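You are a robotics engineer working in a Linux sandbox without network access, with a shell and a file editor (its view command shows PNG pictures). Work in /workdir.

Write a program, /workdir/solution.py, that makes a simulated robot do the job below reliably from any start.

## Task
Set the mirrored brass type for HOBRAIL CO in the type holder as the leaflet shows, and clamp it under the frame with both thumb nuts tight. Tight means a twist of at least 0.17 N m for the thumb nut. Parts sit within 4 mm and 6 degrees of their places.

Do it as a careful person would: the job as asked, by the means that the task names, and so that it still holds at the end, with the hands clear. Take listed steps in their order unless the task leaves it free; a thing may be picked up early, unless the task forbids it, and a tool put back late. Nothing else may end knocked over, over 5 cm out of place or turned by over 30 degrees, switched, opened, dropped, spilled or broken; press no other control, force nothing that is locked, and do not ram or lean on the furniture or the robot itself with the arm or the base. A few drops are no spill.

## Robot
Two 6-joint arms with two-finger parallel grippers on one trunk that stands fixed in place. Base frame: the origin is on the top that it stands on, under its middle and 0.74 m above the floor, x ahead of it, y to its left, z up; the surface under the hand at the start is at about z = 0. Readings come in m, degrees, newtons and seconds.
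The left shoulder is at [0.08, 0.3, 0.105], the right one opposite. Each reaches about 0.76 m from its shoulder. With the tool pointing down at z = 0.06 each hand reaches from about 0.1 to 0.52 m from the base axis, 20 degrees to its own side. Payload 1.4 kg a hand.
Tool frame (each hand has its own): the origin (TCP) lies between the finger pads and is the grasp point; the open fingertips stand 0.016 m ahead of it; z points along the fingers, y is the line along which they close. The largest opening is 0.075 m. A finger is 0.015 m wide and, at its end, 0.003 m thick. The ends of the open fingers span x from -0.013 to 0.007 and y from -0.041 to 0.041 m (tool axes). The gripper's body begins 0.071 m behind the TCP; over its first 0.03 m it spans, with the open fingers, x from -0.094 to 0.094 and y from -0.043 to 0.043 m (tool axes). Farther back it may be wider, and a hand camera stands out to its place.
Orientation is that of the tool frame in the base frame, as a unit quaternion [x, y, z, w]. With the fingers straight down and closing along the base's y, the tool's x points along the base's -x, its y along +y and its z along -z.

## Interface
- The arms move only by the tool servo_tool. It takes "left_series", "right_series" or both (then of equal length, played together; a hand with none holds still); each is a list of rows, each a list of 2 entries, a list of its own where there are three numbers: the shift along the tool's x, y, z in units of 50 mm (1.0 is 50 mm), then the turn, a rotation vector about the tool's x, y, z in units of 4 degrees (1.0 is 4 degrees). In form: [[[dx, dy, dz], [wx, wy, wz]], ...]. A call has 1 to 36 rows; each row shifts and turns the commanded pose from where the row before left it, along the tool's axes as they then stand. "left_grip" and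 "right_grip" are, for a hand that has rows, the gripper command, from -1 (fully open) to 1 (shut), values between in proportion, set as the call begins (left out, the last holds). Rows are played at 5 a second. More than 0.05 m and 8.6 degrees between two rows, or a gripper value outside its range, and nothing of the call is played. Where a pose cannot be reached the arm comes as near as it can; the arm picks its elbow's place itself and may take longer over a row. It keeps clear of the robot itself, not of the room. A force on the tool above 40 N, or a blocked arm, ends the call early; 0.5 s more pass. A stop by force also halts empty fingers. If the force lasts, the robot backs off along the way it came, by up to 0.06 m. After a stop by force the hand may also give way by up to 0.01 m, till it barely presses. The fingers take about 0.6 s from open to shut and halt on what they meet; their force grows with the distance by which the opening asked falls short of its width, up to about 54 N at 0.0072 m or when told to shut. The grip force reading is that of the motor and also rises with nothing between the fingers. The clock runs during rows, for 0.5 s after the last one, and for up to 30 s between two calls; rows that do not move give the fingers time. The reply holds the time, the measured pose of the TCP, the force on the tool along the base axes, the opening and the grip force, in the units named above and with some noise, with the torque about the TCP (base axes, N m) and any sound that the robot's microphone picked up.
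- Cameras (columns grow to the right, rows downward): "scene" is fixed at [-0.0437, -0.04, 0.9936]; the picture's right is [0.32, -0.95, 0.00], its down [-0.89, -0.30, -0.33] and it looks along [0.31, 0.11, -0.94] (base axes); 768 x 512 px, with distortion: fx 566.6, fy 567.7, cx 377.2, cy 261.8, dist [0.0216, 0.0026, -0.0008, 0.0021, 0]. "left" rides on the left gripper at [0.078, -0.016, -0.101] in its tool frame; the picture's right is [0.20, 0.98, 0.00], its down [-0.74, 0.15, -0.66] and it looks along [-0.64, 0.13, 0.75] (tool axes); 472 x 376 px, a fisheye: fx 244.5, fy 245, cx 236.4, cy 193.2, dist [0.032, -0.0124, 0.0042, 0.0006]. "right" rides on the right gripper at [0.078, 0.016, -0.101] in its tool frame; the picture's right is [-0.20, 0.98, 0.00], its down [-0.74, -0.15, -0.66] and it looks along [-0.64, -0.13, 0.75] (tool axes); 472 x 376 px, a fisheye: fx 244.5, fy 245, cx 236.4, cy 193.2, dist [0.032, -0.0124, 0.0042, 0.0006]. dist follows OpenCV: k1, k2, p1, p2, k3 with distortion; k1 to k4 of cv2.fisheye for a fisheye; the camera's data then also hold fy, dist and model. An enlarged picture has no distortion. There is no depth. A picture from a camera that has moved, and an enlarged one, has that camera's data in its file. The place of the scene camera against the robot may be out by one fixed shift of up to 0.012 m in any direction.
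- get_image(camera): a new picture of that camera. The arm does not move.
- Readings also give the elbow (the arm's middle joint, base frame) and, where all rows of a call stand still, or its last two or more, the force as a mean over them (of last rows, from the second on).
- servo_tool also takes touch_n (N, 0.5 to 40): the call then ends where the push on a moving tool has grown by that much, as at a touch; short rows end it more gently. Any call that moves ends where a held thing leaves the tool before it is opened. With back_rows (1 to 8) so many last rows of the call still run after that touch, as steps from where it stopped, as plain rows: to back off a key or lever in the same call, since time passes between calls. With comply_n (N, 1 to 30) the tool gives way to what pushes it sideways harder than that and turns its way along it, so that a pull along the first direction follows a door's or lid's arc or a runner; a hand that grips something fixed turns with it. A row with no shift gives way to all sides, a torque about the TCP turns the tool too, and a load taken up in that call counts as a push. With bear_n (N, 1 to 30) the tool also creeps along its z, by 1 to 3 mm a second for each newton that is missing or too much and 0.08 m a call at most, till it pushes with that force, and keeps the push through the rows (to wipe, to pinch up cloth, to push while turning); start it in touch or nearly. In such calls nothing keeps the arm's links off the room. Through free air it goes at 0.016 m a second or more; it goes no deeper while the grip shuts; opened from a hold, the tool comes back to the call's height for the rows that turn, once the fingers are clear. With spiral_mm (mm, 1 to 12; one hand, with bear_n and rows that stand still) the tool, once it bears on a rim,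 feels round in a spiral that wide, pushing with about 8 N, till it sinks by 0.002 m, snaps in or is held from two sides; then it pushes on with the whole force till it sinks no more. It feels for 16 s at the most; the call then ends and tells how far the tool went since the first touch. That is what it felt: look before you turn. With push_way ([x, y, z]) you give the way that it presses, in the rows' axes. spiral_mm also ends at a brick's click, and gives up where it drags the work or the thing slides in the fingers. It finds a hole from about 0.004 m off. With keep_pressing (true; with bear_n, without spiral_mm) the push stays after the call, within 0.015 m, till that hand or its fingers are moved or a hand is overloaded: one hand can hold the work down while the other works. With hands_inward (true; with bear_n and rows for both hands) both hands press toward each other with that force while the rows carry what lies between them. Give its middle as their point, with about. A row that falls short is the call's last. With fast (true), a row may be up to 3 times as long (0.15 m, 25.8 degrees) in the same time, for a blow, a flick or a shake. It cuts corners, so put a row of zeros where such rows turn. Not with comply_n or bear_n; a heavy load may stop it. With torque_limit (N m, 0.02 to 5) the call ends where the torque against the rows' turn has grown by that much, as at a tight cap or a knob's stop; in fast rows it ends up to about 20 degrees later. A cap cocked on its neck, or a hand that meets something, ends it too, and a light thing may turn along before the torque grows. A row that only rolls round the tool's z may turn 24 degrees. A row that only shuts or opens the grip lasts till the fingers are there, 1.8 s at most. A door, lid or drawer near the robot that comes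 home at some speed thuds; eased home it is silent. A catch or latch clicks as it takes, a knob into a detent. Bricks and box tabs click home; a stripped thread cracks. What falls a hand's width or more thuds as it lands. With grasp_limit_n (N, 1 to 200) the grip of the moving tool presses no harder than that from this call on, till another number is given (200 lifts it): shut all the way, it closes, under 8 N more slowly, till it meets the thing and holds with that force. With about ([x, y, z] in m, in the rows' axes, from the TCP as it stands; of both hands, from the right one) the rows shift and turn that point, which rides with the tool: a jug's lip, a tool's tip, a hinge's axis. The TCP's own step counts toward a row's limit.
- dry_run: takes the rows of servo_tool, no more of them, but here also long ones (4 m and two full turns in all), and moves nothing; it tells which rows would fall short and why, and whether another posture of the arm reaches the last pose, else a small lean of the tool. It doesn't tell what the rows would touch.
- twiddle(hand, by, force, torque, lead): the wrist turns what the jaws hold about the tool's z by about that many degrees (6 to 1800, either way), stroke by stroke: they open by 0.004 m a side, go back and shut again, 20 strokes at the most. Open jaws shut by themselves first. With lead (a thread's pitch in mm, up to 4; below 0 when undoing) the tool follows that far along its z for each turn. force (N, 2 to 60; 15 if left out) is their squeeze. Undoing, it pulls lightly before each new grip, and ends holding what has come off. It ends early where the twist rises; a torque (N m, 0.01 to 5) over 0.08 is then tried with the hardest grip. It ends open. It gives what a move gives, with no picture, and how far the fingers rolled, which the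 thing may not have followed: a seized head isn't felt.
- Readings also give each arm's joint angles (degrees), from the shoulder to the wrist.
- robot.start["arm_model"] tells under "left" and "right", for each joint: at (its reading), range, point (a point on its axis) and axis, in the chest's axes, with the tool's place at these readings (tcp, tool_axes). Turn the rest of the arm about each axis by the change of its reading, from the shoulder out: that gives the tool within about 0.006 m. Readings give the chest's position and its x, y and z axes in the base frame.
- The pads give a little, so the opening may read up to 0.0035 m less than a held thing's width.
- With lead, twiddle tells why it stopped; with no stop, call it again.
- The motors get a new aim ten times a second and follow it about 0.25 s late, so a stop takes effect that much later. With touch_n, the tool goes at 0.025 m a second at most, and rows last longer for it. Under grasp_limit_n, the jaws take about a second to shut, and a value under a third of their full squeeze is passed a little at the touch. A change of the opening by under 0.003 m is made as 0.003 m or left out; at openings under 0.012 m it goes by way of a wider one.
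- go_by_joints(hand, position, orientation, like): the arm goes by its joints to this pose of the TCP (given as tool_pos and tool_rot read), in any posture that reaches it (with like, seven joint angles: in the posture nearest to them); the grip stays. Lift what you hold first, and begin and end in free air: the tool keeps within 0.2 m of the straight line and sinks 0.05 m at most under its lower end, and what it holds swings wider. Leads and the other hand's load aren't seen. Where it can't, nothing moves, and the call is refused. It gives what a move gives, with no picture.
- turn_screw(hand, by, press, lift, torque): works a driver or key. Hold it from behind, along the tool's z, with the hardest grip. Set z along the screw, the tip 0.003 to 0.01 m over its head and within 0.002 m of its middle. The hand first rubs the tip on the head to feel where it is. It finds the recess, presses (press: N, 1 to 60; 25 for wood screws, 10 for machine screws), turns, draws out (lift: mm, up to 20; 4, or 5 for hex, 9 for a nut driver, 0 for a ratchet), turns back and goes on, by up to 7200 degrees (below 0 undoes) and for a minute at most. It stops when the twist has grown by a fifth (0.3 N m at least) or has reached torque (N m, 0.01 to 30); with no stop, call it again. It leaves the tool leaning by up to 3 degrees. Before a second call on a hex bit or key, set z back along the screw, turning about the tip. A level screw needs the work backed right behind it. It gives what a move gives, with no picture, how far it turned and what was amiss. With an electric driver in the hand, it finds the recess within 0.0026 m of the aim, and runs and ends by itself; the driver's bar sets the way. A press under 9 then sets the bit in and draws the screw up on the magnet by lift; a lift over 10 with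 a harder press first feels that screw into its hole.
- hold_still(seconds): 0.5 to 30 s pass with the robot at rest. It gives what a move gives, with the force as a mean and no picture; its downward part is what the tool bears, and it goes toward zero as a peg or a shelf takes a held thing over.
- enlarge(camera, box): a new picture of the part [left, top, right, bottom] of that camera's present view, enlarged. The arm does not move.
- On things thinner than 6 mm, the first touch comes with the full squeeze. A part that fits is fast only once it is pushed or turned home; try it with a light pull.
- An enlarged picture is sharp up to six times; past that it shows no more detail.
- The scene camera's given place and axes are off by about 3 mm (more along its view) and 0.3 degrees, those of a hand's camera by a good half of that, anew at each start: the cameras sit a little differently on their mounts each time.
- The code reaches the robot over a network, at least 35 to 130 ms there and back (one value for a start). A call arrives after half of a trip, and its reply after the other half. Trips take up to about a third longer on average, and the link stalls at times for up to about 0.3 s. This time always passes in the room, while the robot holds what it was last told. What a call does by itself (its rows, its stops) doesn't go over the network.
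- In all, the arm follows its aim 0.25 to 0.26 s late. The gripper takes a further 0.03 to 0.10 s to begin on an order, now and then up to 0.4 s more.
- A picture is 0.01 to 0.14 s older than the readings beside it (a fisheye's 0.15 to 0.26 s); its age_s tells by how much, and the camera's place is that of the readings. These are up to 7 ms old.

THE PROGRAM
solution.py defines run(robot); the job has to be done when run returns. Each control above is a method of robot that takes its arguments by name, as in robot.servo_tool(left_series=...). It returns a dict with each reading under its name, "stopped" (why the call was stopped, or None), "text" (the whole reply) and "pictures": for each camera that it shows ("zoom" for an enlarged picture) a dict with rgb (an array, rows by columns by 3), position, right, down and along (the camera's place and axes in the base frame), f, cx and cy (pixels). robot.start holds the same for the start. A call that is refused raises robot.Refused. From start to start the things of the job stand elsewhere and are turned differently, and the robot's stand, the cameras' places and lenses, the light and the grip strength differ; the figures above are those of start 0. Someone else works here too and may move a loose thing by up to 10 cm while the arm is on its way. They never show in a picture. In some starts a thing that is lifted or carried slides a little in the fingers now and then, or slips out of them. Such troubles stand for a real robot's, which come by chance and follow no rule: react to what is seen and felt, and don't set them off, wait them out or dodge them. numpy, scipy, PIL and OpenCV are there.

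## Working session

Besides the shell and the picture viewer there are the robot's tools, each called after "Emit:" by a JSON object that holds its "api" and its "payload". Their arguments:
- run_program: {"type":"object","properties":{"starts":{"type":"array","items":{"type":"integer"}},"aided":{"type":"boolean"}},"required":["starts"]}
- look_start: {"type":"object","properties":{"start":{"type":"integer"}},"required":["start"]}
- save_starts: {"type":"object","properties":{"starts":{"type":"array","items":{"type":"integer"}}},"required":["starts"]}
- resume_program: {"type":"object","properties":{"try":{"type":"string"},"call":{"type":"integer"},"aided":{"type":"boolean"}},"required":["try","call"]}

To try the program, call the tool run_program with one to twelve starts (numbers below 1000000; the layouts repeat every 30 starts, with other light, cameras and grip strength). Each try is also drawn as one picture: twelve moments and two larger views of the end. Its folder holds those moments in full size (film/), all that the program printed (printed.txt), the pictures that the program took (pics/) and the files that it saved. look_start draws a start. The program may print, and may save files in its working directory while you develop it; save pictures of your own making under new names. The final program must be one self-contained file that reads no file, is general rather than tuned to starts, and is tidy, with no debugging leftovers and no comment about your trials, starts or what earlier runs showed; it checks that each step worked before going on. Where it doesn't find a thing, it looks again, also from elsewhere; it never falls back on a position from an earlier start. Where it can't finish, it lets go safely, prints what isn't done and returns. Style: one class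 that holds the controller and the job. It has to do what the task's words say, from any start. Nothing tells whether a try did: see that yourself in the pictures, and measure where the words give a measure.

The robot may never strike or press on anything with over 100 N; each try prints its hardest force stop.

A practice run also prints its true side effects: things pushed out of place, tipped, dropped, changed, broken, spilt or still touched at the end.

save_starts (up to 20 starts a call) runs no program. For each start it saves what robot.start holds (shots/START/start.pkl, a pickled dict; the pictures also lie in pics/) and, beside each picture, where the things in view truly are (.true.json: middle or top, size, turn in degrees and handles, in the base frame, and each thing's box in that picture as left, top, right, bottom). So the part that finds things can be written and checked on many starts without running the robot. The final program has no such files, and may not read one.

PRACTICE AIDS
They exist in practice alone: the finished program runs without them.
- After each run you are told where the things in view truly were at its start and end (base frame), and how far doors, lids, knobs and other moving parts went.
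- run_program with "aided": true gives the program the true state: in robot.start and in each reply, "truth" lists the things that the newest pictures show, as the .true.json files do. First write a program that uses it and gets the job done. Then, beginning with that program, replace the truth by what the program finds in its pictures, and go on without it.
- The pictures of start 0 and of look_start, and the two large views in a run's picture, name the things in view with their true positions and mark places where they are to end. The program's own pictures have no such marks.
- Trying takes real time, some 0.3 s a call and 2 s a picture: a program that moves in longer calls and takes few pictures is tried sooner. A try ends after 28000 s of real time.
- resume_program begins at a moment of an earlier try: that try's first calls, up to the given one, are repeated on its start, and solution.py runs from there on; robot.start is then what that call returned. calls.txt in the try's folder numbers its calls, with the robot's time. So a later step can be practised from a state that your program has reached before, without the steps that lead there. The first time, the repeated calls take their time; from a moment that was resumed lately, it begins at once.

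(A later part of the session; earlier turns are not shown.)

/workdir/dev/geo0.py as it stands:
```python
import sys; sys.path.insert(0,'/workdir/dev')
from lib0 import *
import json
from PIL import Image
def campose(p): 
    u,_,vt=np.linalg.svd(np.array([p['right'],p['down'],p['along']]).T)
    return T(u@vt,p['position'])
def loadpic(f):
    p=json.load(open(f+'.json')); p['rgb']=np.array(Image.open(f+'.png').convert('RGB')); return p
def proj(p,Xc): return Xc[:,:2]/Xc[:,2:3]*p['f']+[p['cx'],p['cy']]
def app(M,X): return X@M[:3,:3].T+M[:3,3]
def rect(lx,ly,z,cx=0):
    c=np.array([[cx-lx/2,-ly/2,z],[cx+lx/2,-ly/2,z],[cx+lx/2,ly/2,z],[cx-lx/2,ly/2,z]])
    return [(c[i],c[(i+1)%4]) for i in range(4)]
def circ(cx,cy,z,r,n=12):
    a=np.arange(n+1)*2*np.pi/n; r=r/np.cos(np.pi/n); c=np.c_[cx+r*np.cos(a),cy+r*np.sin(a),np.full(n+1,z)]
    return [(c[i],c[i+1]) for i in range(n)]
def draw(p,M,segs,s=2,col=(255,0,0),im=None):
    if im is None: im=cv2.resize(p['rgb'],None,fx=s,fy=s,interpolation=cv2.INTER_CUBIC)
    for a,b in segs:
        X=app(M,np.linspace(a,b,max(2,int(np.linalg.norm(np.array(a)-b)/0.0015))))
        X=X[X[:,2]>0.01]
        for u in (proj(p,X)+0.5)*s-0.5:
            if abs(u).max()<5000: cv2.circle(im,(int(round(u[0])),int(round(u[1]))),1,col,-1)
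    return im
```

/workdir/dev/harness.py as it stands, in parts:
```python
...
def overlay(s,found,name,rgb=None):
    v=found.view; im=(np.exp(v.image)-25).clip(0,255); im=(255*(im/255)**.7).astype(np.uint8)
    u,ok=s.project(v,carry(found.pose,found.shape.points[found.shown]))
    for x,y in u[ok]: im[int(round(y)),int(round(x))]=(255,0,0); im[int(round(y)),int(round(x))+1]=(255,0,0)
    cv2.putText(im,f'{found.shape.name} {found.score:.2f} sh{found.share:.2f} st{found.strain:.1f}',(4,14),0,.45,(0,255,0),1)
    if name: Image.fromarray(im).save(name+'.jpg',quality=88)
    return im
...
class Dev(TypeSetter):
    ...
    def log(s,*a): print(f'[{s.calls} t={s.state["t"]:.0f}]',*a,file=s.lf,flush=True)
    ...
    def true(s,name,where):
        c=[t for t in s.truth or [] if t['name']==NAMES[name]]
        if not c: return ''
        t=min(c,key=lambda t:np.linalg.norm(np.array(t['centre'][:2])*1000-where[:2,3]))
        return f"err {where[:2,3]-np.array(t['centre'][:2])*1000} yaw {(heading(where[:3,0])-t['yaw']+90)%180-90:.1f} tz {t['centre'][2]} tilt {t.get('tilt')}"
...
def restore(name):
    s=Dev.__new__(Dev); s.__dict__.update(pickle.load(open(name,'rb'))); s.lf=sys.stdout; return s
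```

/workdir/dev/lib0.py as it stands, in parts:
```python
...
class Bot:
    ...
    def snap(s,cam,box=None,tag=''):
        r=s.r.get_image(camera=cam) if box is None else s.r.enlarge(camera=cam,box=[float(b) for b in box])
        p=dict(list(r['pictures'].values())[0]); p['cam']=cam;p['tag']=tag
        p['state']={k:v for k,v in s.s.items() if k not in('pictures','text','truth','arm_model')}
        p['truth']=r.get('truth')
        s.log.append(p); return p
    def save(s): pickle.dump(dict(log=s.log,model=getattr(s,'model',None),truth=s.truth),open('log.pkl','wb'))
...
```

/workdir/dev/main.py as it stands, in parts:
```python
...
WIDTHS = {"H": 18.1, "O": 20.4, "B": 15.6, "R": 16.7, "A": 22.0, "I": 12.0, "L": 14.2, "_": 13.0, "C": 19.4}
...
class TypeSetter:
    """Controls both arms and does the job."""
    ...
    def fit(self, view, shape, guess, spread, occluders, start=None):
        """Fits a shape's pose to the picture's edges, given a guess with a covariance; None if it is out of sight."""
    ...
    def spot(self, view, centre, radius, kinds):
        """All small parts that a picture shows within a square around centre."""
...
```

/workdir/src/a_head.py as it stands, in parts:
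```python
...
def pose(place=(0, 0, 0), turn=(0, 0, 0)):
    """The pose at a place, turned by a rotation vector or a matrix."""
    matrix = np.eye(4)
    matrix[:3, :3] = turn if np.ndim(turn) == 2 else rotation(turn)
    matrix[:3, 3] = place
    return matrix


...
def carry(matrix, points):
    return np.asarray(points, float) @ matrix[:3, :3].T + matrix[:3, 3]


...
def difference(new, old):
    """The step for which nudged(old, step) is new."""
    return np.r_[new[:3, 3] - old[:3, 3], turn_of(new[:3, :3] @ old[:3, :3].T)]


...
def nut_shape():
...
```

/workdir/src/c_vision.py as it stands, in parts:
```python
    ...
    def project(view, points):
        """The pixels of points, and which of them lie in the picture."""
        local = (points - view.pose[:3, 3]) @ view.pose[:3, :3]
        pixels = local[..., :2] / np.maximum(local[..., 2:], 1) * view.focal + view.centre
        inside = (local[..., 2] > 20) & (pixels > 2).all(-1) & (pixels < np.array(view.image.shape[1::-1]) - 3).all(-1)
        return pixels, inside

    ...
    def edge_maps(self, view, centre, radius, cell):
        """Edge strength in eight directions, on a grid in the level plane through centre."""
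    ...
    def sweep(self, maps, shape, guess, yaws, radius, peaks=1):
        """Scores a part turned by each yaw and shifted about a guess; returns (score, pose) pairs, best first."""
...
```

View /workdir/dev/a.png

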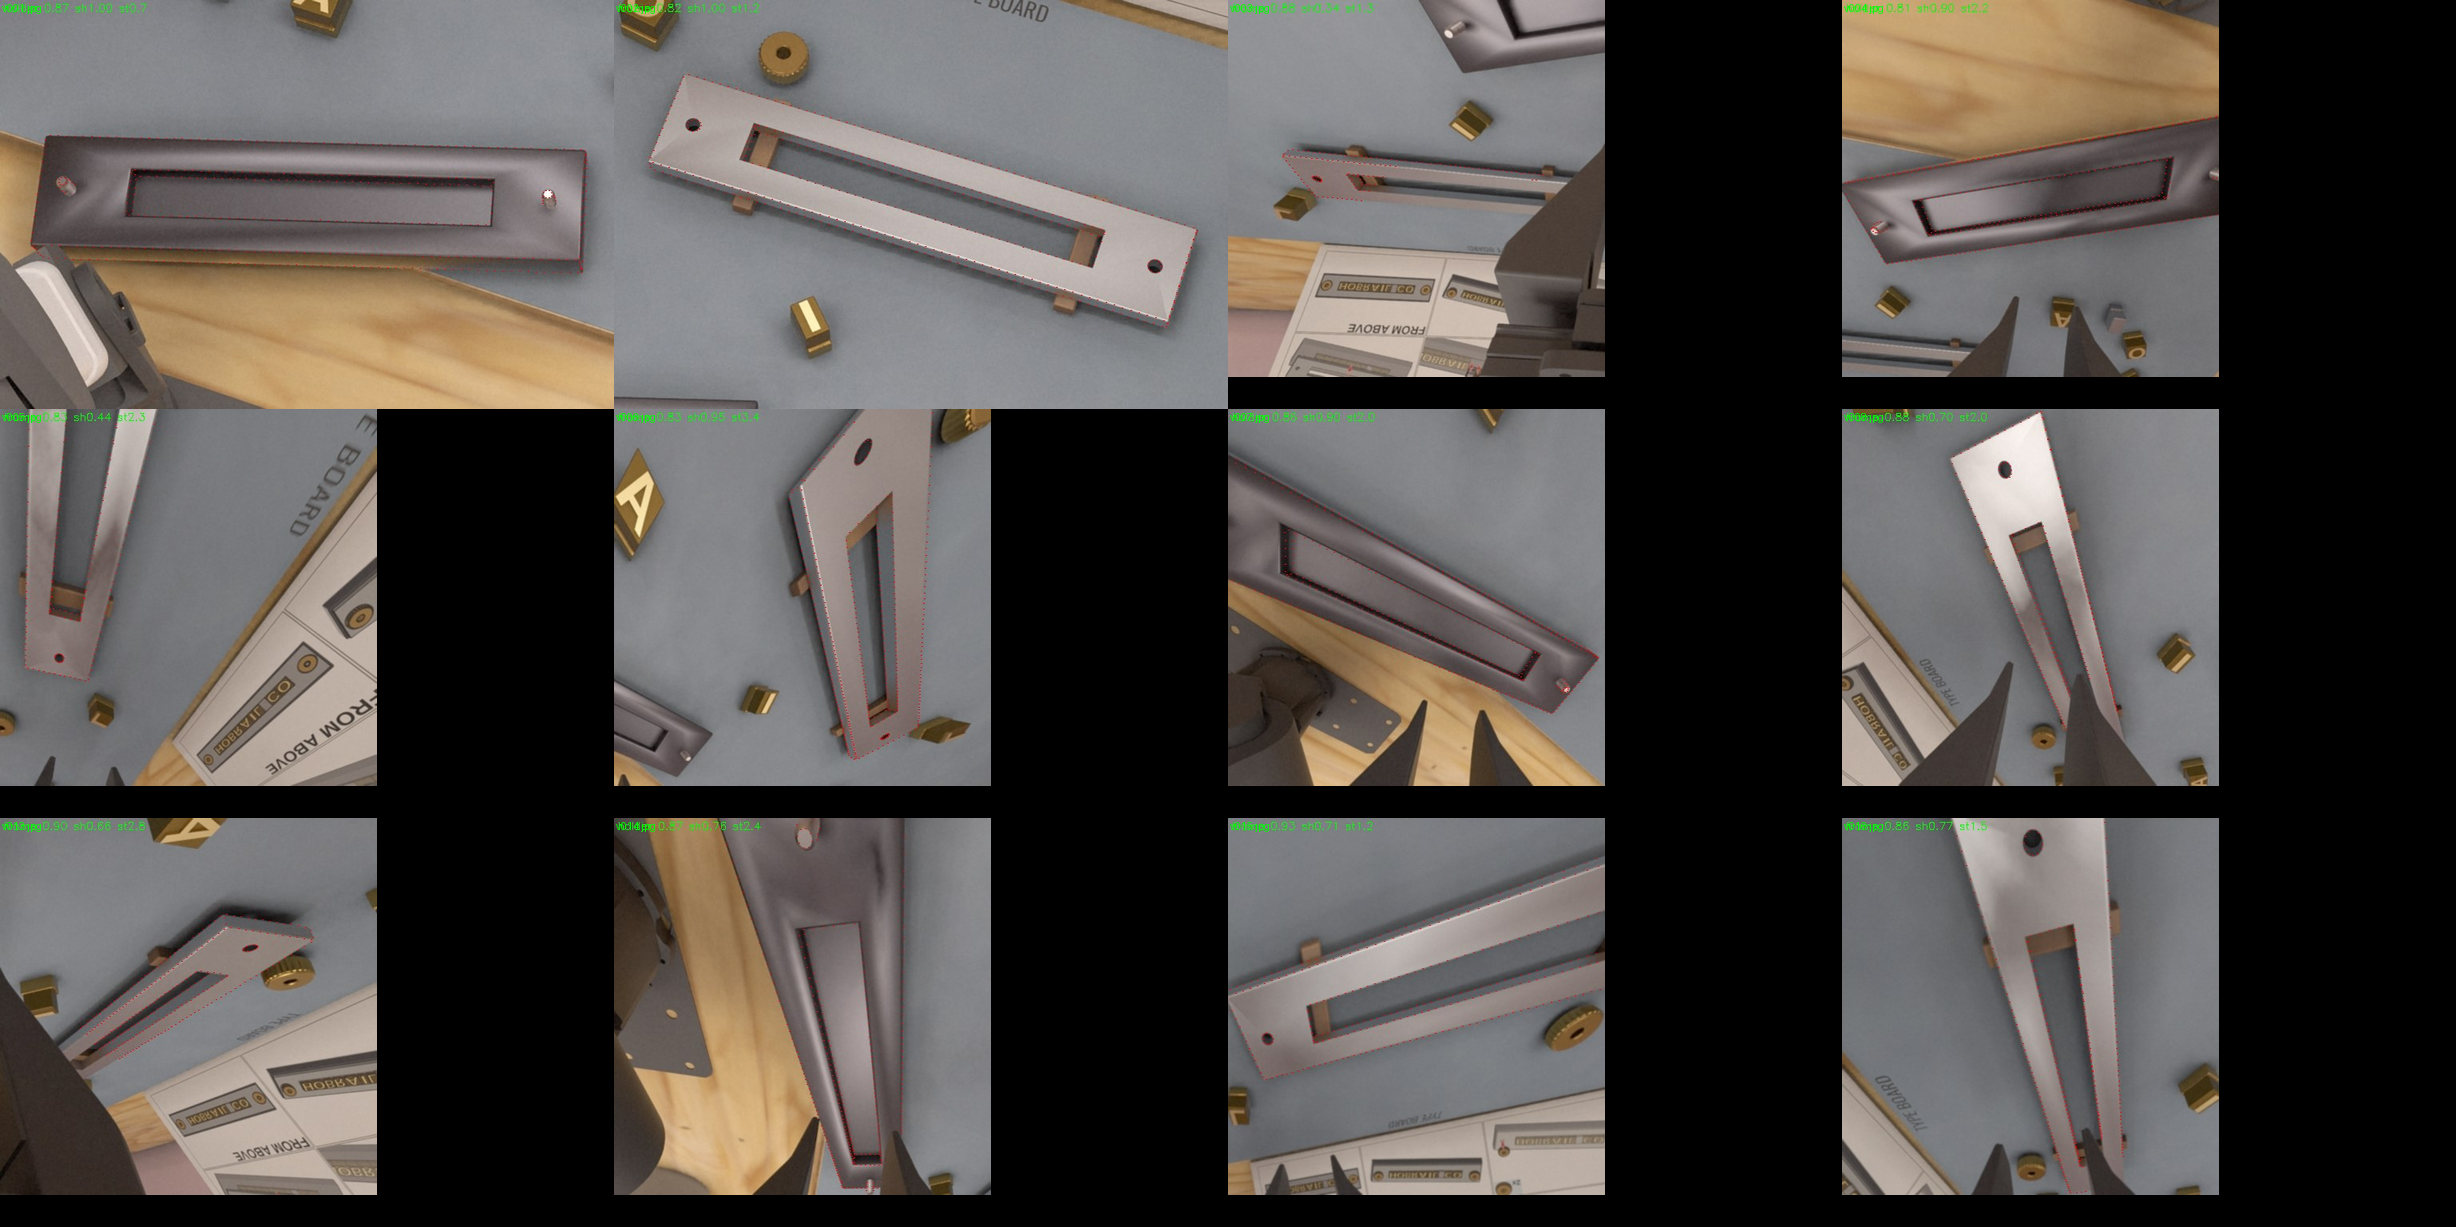

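```bash
cd /workdir; cat > dev/t_spot.py <<'E'
from harness import *
import json
def truth(run):
    st=run.split('start')[-1]; th={}
    for f in ('scene','left','right'):
        for t in json.load(open(f'shots/{int(st)%30}/pics/000_{f}.true.json'))['things']: th[(t['name'],tuple(t['centre']))]=t
    return list(th.values())
for run in sys.argv[2:]:
    s=restore(f'runs/{run}/snap.pkl'); ims=[]; s.truth=truth(run)
    kinds=[(s.shapes[n],r) for n in list(WIDTHS)+['nut'] for r in range(1 if sys.argv[1]=='up' else len(s.shapes[n].rests))]
    for k,(v,P,st) in enumerate(s.views):
        v.image=v.image.astype(np.float32); t=time.time()
        if st: s.state=st
        finds=s.spot(v,P,75 if st else 110,kinds)
        im=(255*((np.exp(v.image)-25).clip(0,255)/255)**.7).astype(np.uint8)
        for f in finds:
            u,ok=s.project(v,carry(f.pose,f.shape.points[f.shown]))
            for x,y in u[ok]: im[int(round(y)),int(round(x))]=(255,0,0)
            cv2.putText(im,f'{f.shape.name}{f.rest} {f.merit:.2f}',tuple(np.int32(u.min(0))),0,.6,(0,255,0),2)
        print(k,v.camera,f'{time.time()-t:.1f}s',' | '.join(f"{f.shape.name}{f.rest} {f.merit:.2f} {f.score:.2f} {s.true(f.shape.name,f.pose).split(' tz')[0]}" for f in finds))
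        ims.append(cv2.resize(im,(int(im.shape[1]*300/im.shape[0]),300),interpolation=cv2.INTER_AREA))
    rows=[[]]
    for im in ims:
        if sum(i.shape[1] for i in rows[-1])+im.shape[1]>1800: rows.append([])
        rows[-1].append(im)
    Image.fromarray(np.vstack([np.pad(np.hstack(r),((0,0),(0,1800-sum(i.shape[1] for i in r)),(0,0))) for r in rows])).save(f'dev/spot_{run}.png')
E
python3 dev/t_spot.py up 009_start14
```

```text
0 left 0.0s 
1 left 0.7s 
2 left 1.0s O0 0.94 0.89 err [-6.83  7.86] yaw 0.9 | A0 0.99 0.91 err [-6.   7.8] yaw -0.8 | _0 0.74 0.74 err [-11.04   9.18] yaw 55.3 | _0 0.73 0.73 err [ 99.45 134.41] yaw 70.8
3 left 0.8s O0 0.98 0.90 err [-6.54  6.62] yaw -0.7 | _0 0.57 0.57 err [101.96 137.97] yaw -18.4
4 left 0.0s 
5 left 0.2s nut0 0.81 0.81 err [-4.66  7.56] yaw 38.9
6 left 0.6s O0 1.02 0.97 err [-6.32  7.89] yaw -0.7 | A0 0.91 0.77 err [-6.09  7.61] yaw -0.2 | nut0 0.84 0.84 err [-6.16  7.81] yaw 38.6 | _0 0.67 0.67 err [108.22 135.77] yaw 69.8
7 left 0.8s R0 0.99 0.92 err [-5.54  7.55] yaw 0.0 | _0 0.72 0.72 err [107.28 135.1 ] yaw 71.2 | _0 0.81 0.81 err [231.99 189.28] yaw 35.5 | _0 0.67 0.67 err [102.64 137.24] yaw -19.1
8 left 0.9s L0 0.95 0.86 err [-3.91  6.07] yaw -0.0 | nut0 0.75 0.75 err [-6.2  6.2] yaw -31.0
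9 left 1.0s O0 0.95 0.86 err [-5.06  7.53] yaw 1.0 | nut0 0.72 0.72 err [-4.97  6.64] yaw 36.8 | _0 0.79 0.79 err [ 320.32 -169.23] yaw 88.7
10 left 0.2s nut0 0.58 0.58 err [-6.23  4.74] yaw 39.9
11 left 0.5s R0 0.97 0.90 err [-4.87  7.9 ] yaw -0.4
12 right 0.6s 
13 right 0.9s C0 0.98 0.90 err [-3.95  4.35] yaw -0.5 | _0 0.81 0.81 err [ 130.98 -505.25] yaw 3.3 | _0 0.69 0.69 err [  49.3  -433.45] yaw 32.0 | _0 0.57 0.57 err [  47.93 -441.86] yaw -58.8 | _0 0.60 0.60 err [ 133.37 -509.77] yaw -1.5
14 right 1.1s _0 0.56 0.56 err [  88.15 -687.24] yaw -65.7 | _0 0.55 0.55 err [  27.19 -590.06] yaw -21.9
15 right 0.3s I0 0.97 0.90 err [-4.76  5.74] yaw 1.6
16 right 0.6s H0 0.92 0.80 err [-3.5   1.67] yaw -0.5 | B0 0.92 0.81 err [-3.58  2.04] yaw -0.7
17 right 1.4s B0 0.75 0.79 err [-5.24  0.37] yaw 0.5 | _0 0.59 0.59 err [ 208.23 -605.35] yaw -22.8 | _0 0.56 0.56 err [ 222.39 -610.29] yaw 68.0
18 right 0.4s I0 0.95 0.84 err [-3.7   4.97] yaw -0.8
19 right 0.3s B0 0.97 0.89 err [-4.8   0.74] yaw 0.5
20 right 1.8s 
21 scene 1.5s H0 0.96 0.87 err [-4.58  5.3 ] yaw -0.4
22 scene 0.9s C0 0.93 0.81 err [-4.99  6.36] yaw -0.6 | _0 0.81 0.81 err [ 131.17 -502.29] yaw 6.2 | _0 0.56 0.56 err [  46.36 -434.11] yaw 29.6
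23 scene 0.1s 
24 scene 1.2s O0 0.93 0.90 err [-5.64  6.67] yaw -1.3 | A0 0.92 0.85 err [-5.24  7.09] yaw 0.3 | _0 0.57 0.57 err [-11.24   0.09] yaw 54.8
25 scene 0.9s O0 0.91 0.87 err [-5.44  6.98] yaw -1.3
26 scene 1.4s B0 0.97 0.89 err [-4.68  5.44] yaw -1.3
27 scene 0.3s I0 0.98 0.89 err [-4.71  6.54] yaw -0.7
28 scene 1.2s L0 0.92 0.83 err [-4.23  7.16] yaw 1.0 | O0 0.92 0.85 err [-5.12  6.77] yaw -0.2 | nut0 0.71 0.71 err [-5.11  6.69] yaw -32.5
29 scene 0.5s O0 0.94 0.87 err [-5.04  6.8 ] yaw 0.1 | nut0 0.68 0.68 err [-5.29  5.66] yaw 37.6
30 scene 0.7s R0 0.89 0.83 err [-4.55  7.84] yaw 0.3
```

View /workdir/dev/spot_009_start14.png

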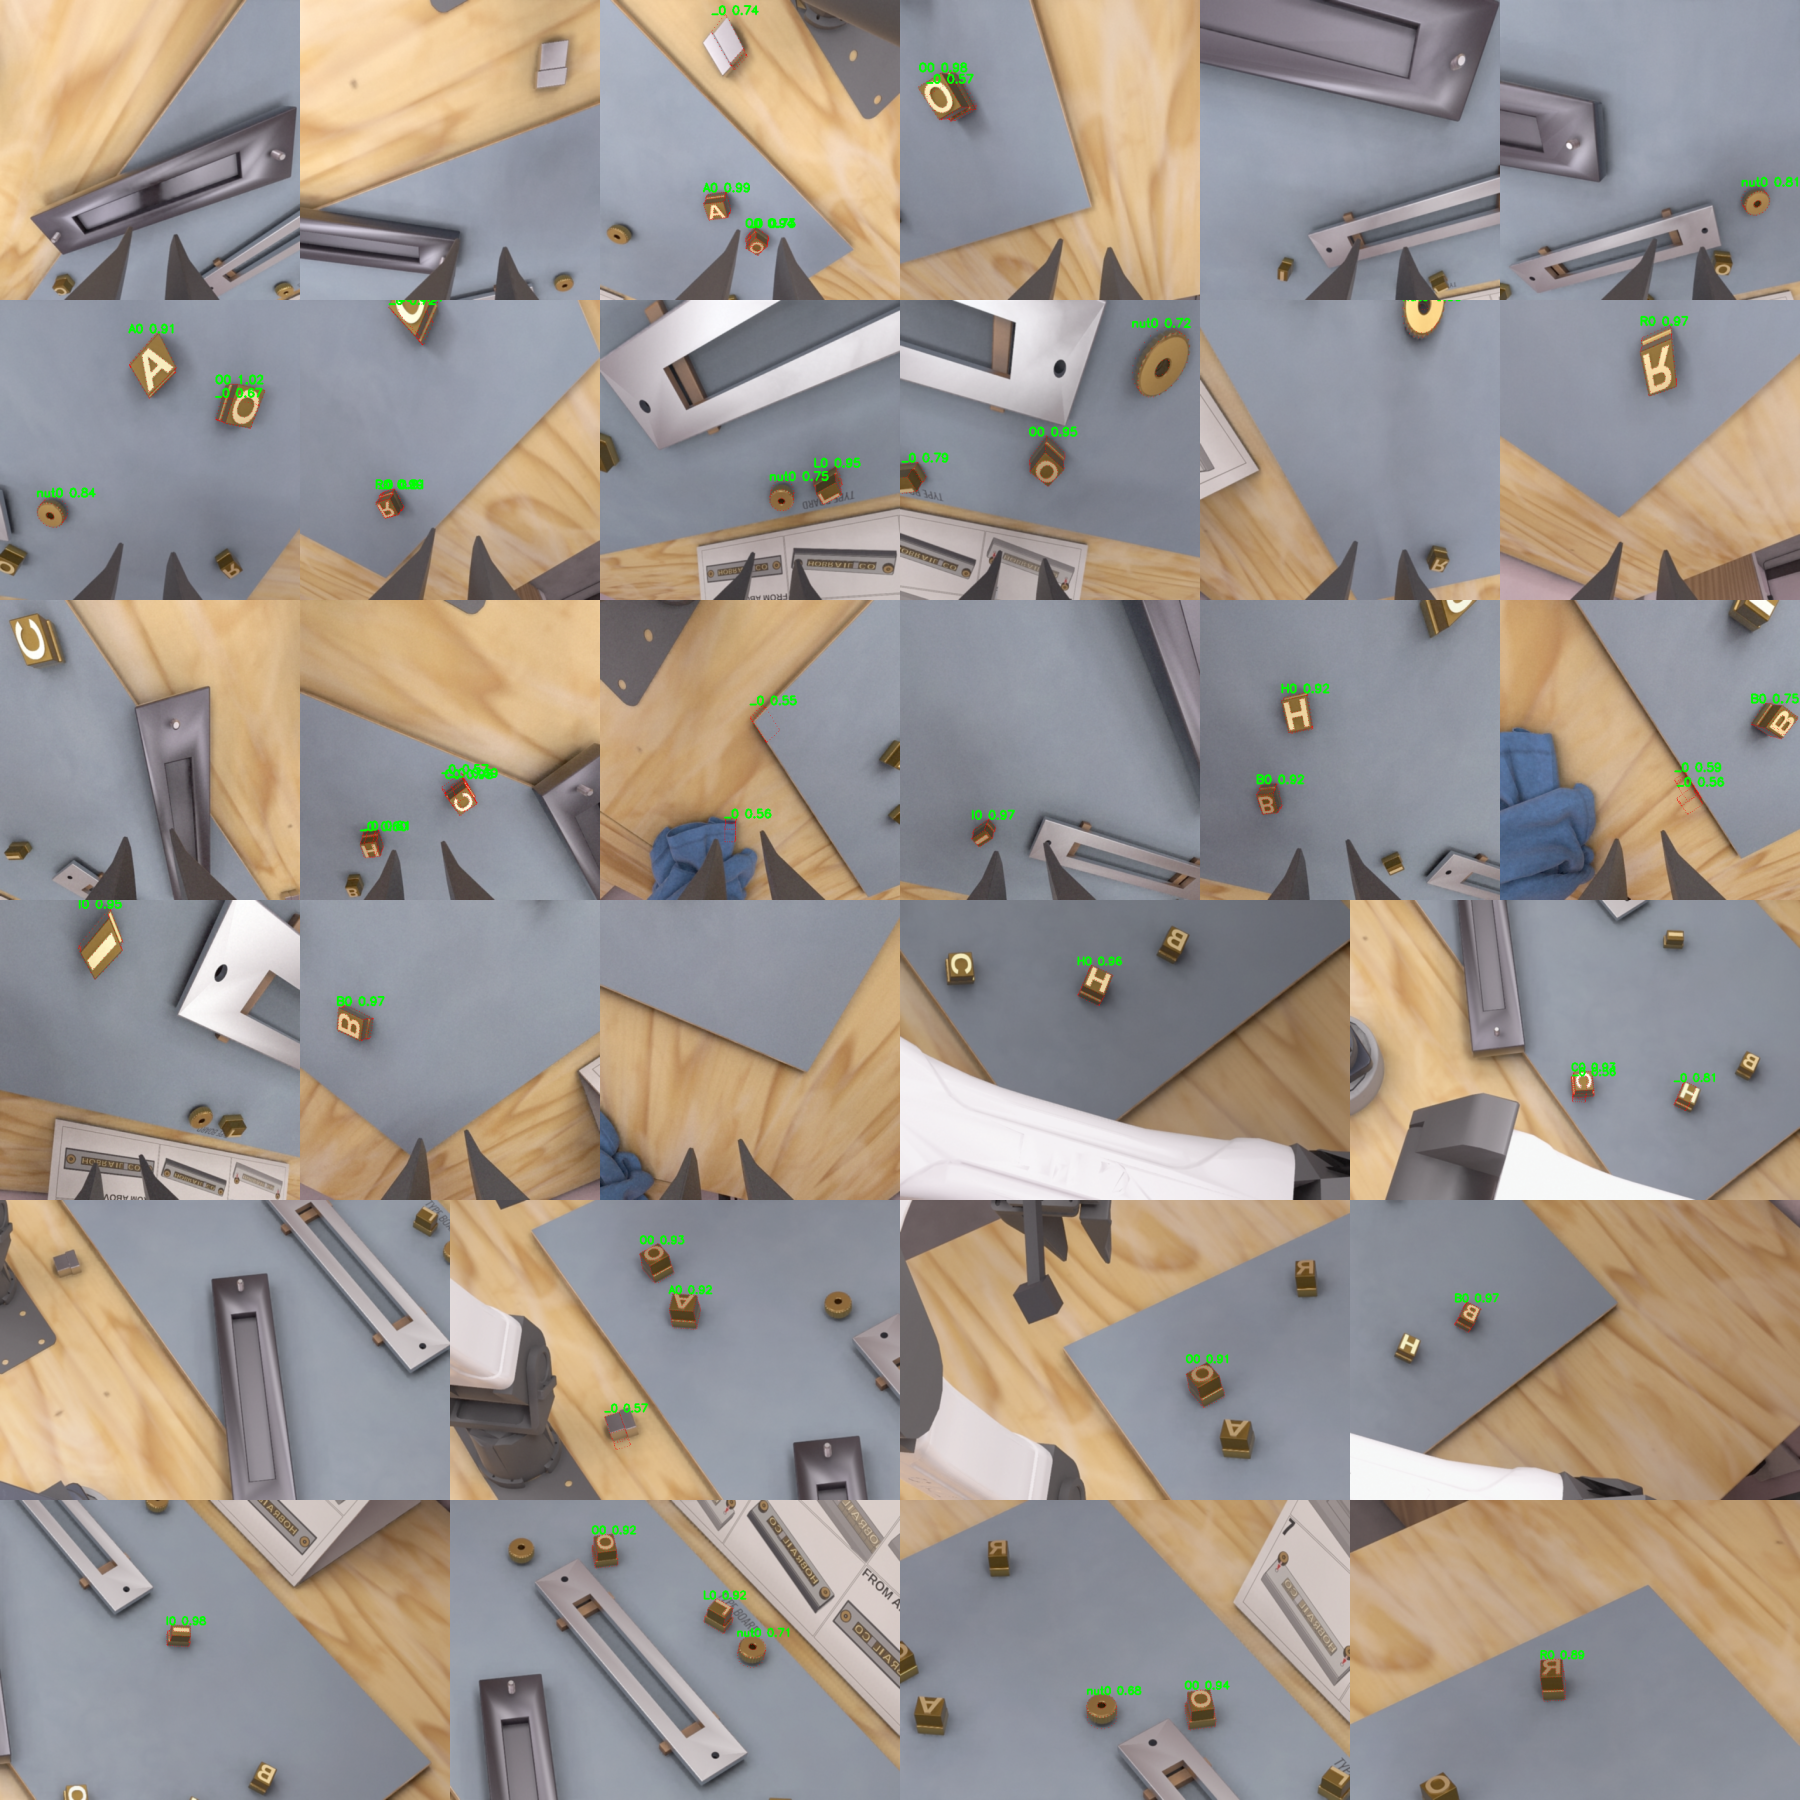

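```bash
cd /workdir; cat > dev/v1.py <<'E'
from harness import *
from geo0 import campose
sh=nut_shape(); d=pickle.load(open('shots/0/start.pkl','rb')); s=TypeSetter(Record(start=d))
out=[]
for run in ('007_start11','007_start4'):
  L=pickle.load(open(f'runs/{run}/log.pkl','rb'))
  for p in L['log']:
    if 'nut' not in p['tag']: continue
    C=campose(p);C[:3,3]*=1000
    v=Record(camera='x',image=cv2.GaussianBlur(np.log(p['rgb'].astype(np.float32)+25),(0,0),.6),focal=p['f'],centre=np.array([p['cx'],p['cy']]),pose=C)
    t=min([t for t in L['truth'] if 'nut' in t['name']],key=lambda t:np.linalg.norm(s.project(v,np.array(t['centre'])*1000)[0]-236))
    g=pose([t['centre'][0]*1e3,t['centre'][1]*1e3,12]); m=s.edge_maps(v,g[:3,3]+[0,0,15],70,1.); st=s.sweep(m,sh,g,[0],25)[0][1]
    f=s.fit(v,sh,st,np.diag([3,3,8,3,3,.1])**2,[])
    if f is None: continue
    im=overlay(s,f,None); u=s.project(v,carry(f.pose,[0,0,7]))[0]
    out.append(np.array(Image.fromarray(im).crop((u[0]-130,u[1]-130,u[0]+130,u[1]+130)).resize((400,400),Image.BICUBIC))); print(f.score,difference(f.pose,g))
out=out[:8]
Image.fromarray(np.vstack([np.hstack(out[:4]),np.hstack(out[4:])])).save('dev/a.png')
E
python3 dev/v1.py
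```

```text
0.707525081885457 [ 6.27 -3.01 -4.25 -0.61 -2.71  0.  ]
0.6536152966767648 [ 1.24  2.85 -5.17  3.09  1.21 -0.  ]
0.7201943104616616 [ 1.74 -6.47 -1.81 -0.27 -1.72 -0.  ]
0.8322695010021379 [  2.98   8.78 -13.28   2.77  -5.52  -0.  ]
0.7731332209472037 [-0.5  16.36 -9.99  1.74 -0.52 -0.  ]
0.6353561305712492 [ 0.92  5.32 -6.37 -0.54 -2.02 -0.  ]
0.7059698167372604 [16.68 -3.15 -6.08 -0.67 -4.69 -0.  ]
0.7353729422848313 [ 8.12  7.73 -8.17  4.81 -1.3   0.  ]
0.6963768861582668 [  6.   -11.58  -4.11   1.52  -3.76   0.  ]
0.709002956352785 [ 14.15 -19.89  -4.35  -4.38  -5.58  -0.  ]
0.7738465933154776 [11.62 -5.18 -1.34  1.39 -5.13  0.  ]
0.6787592262464586 [  2.75 -20.43  -1.54  -1.3   -2.96  -0.  ]
```

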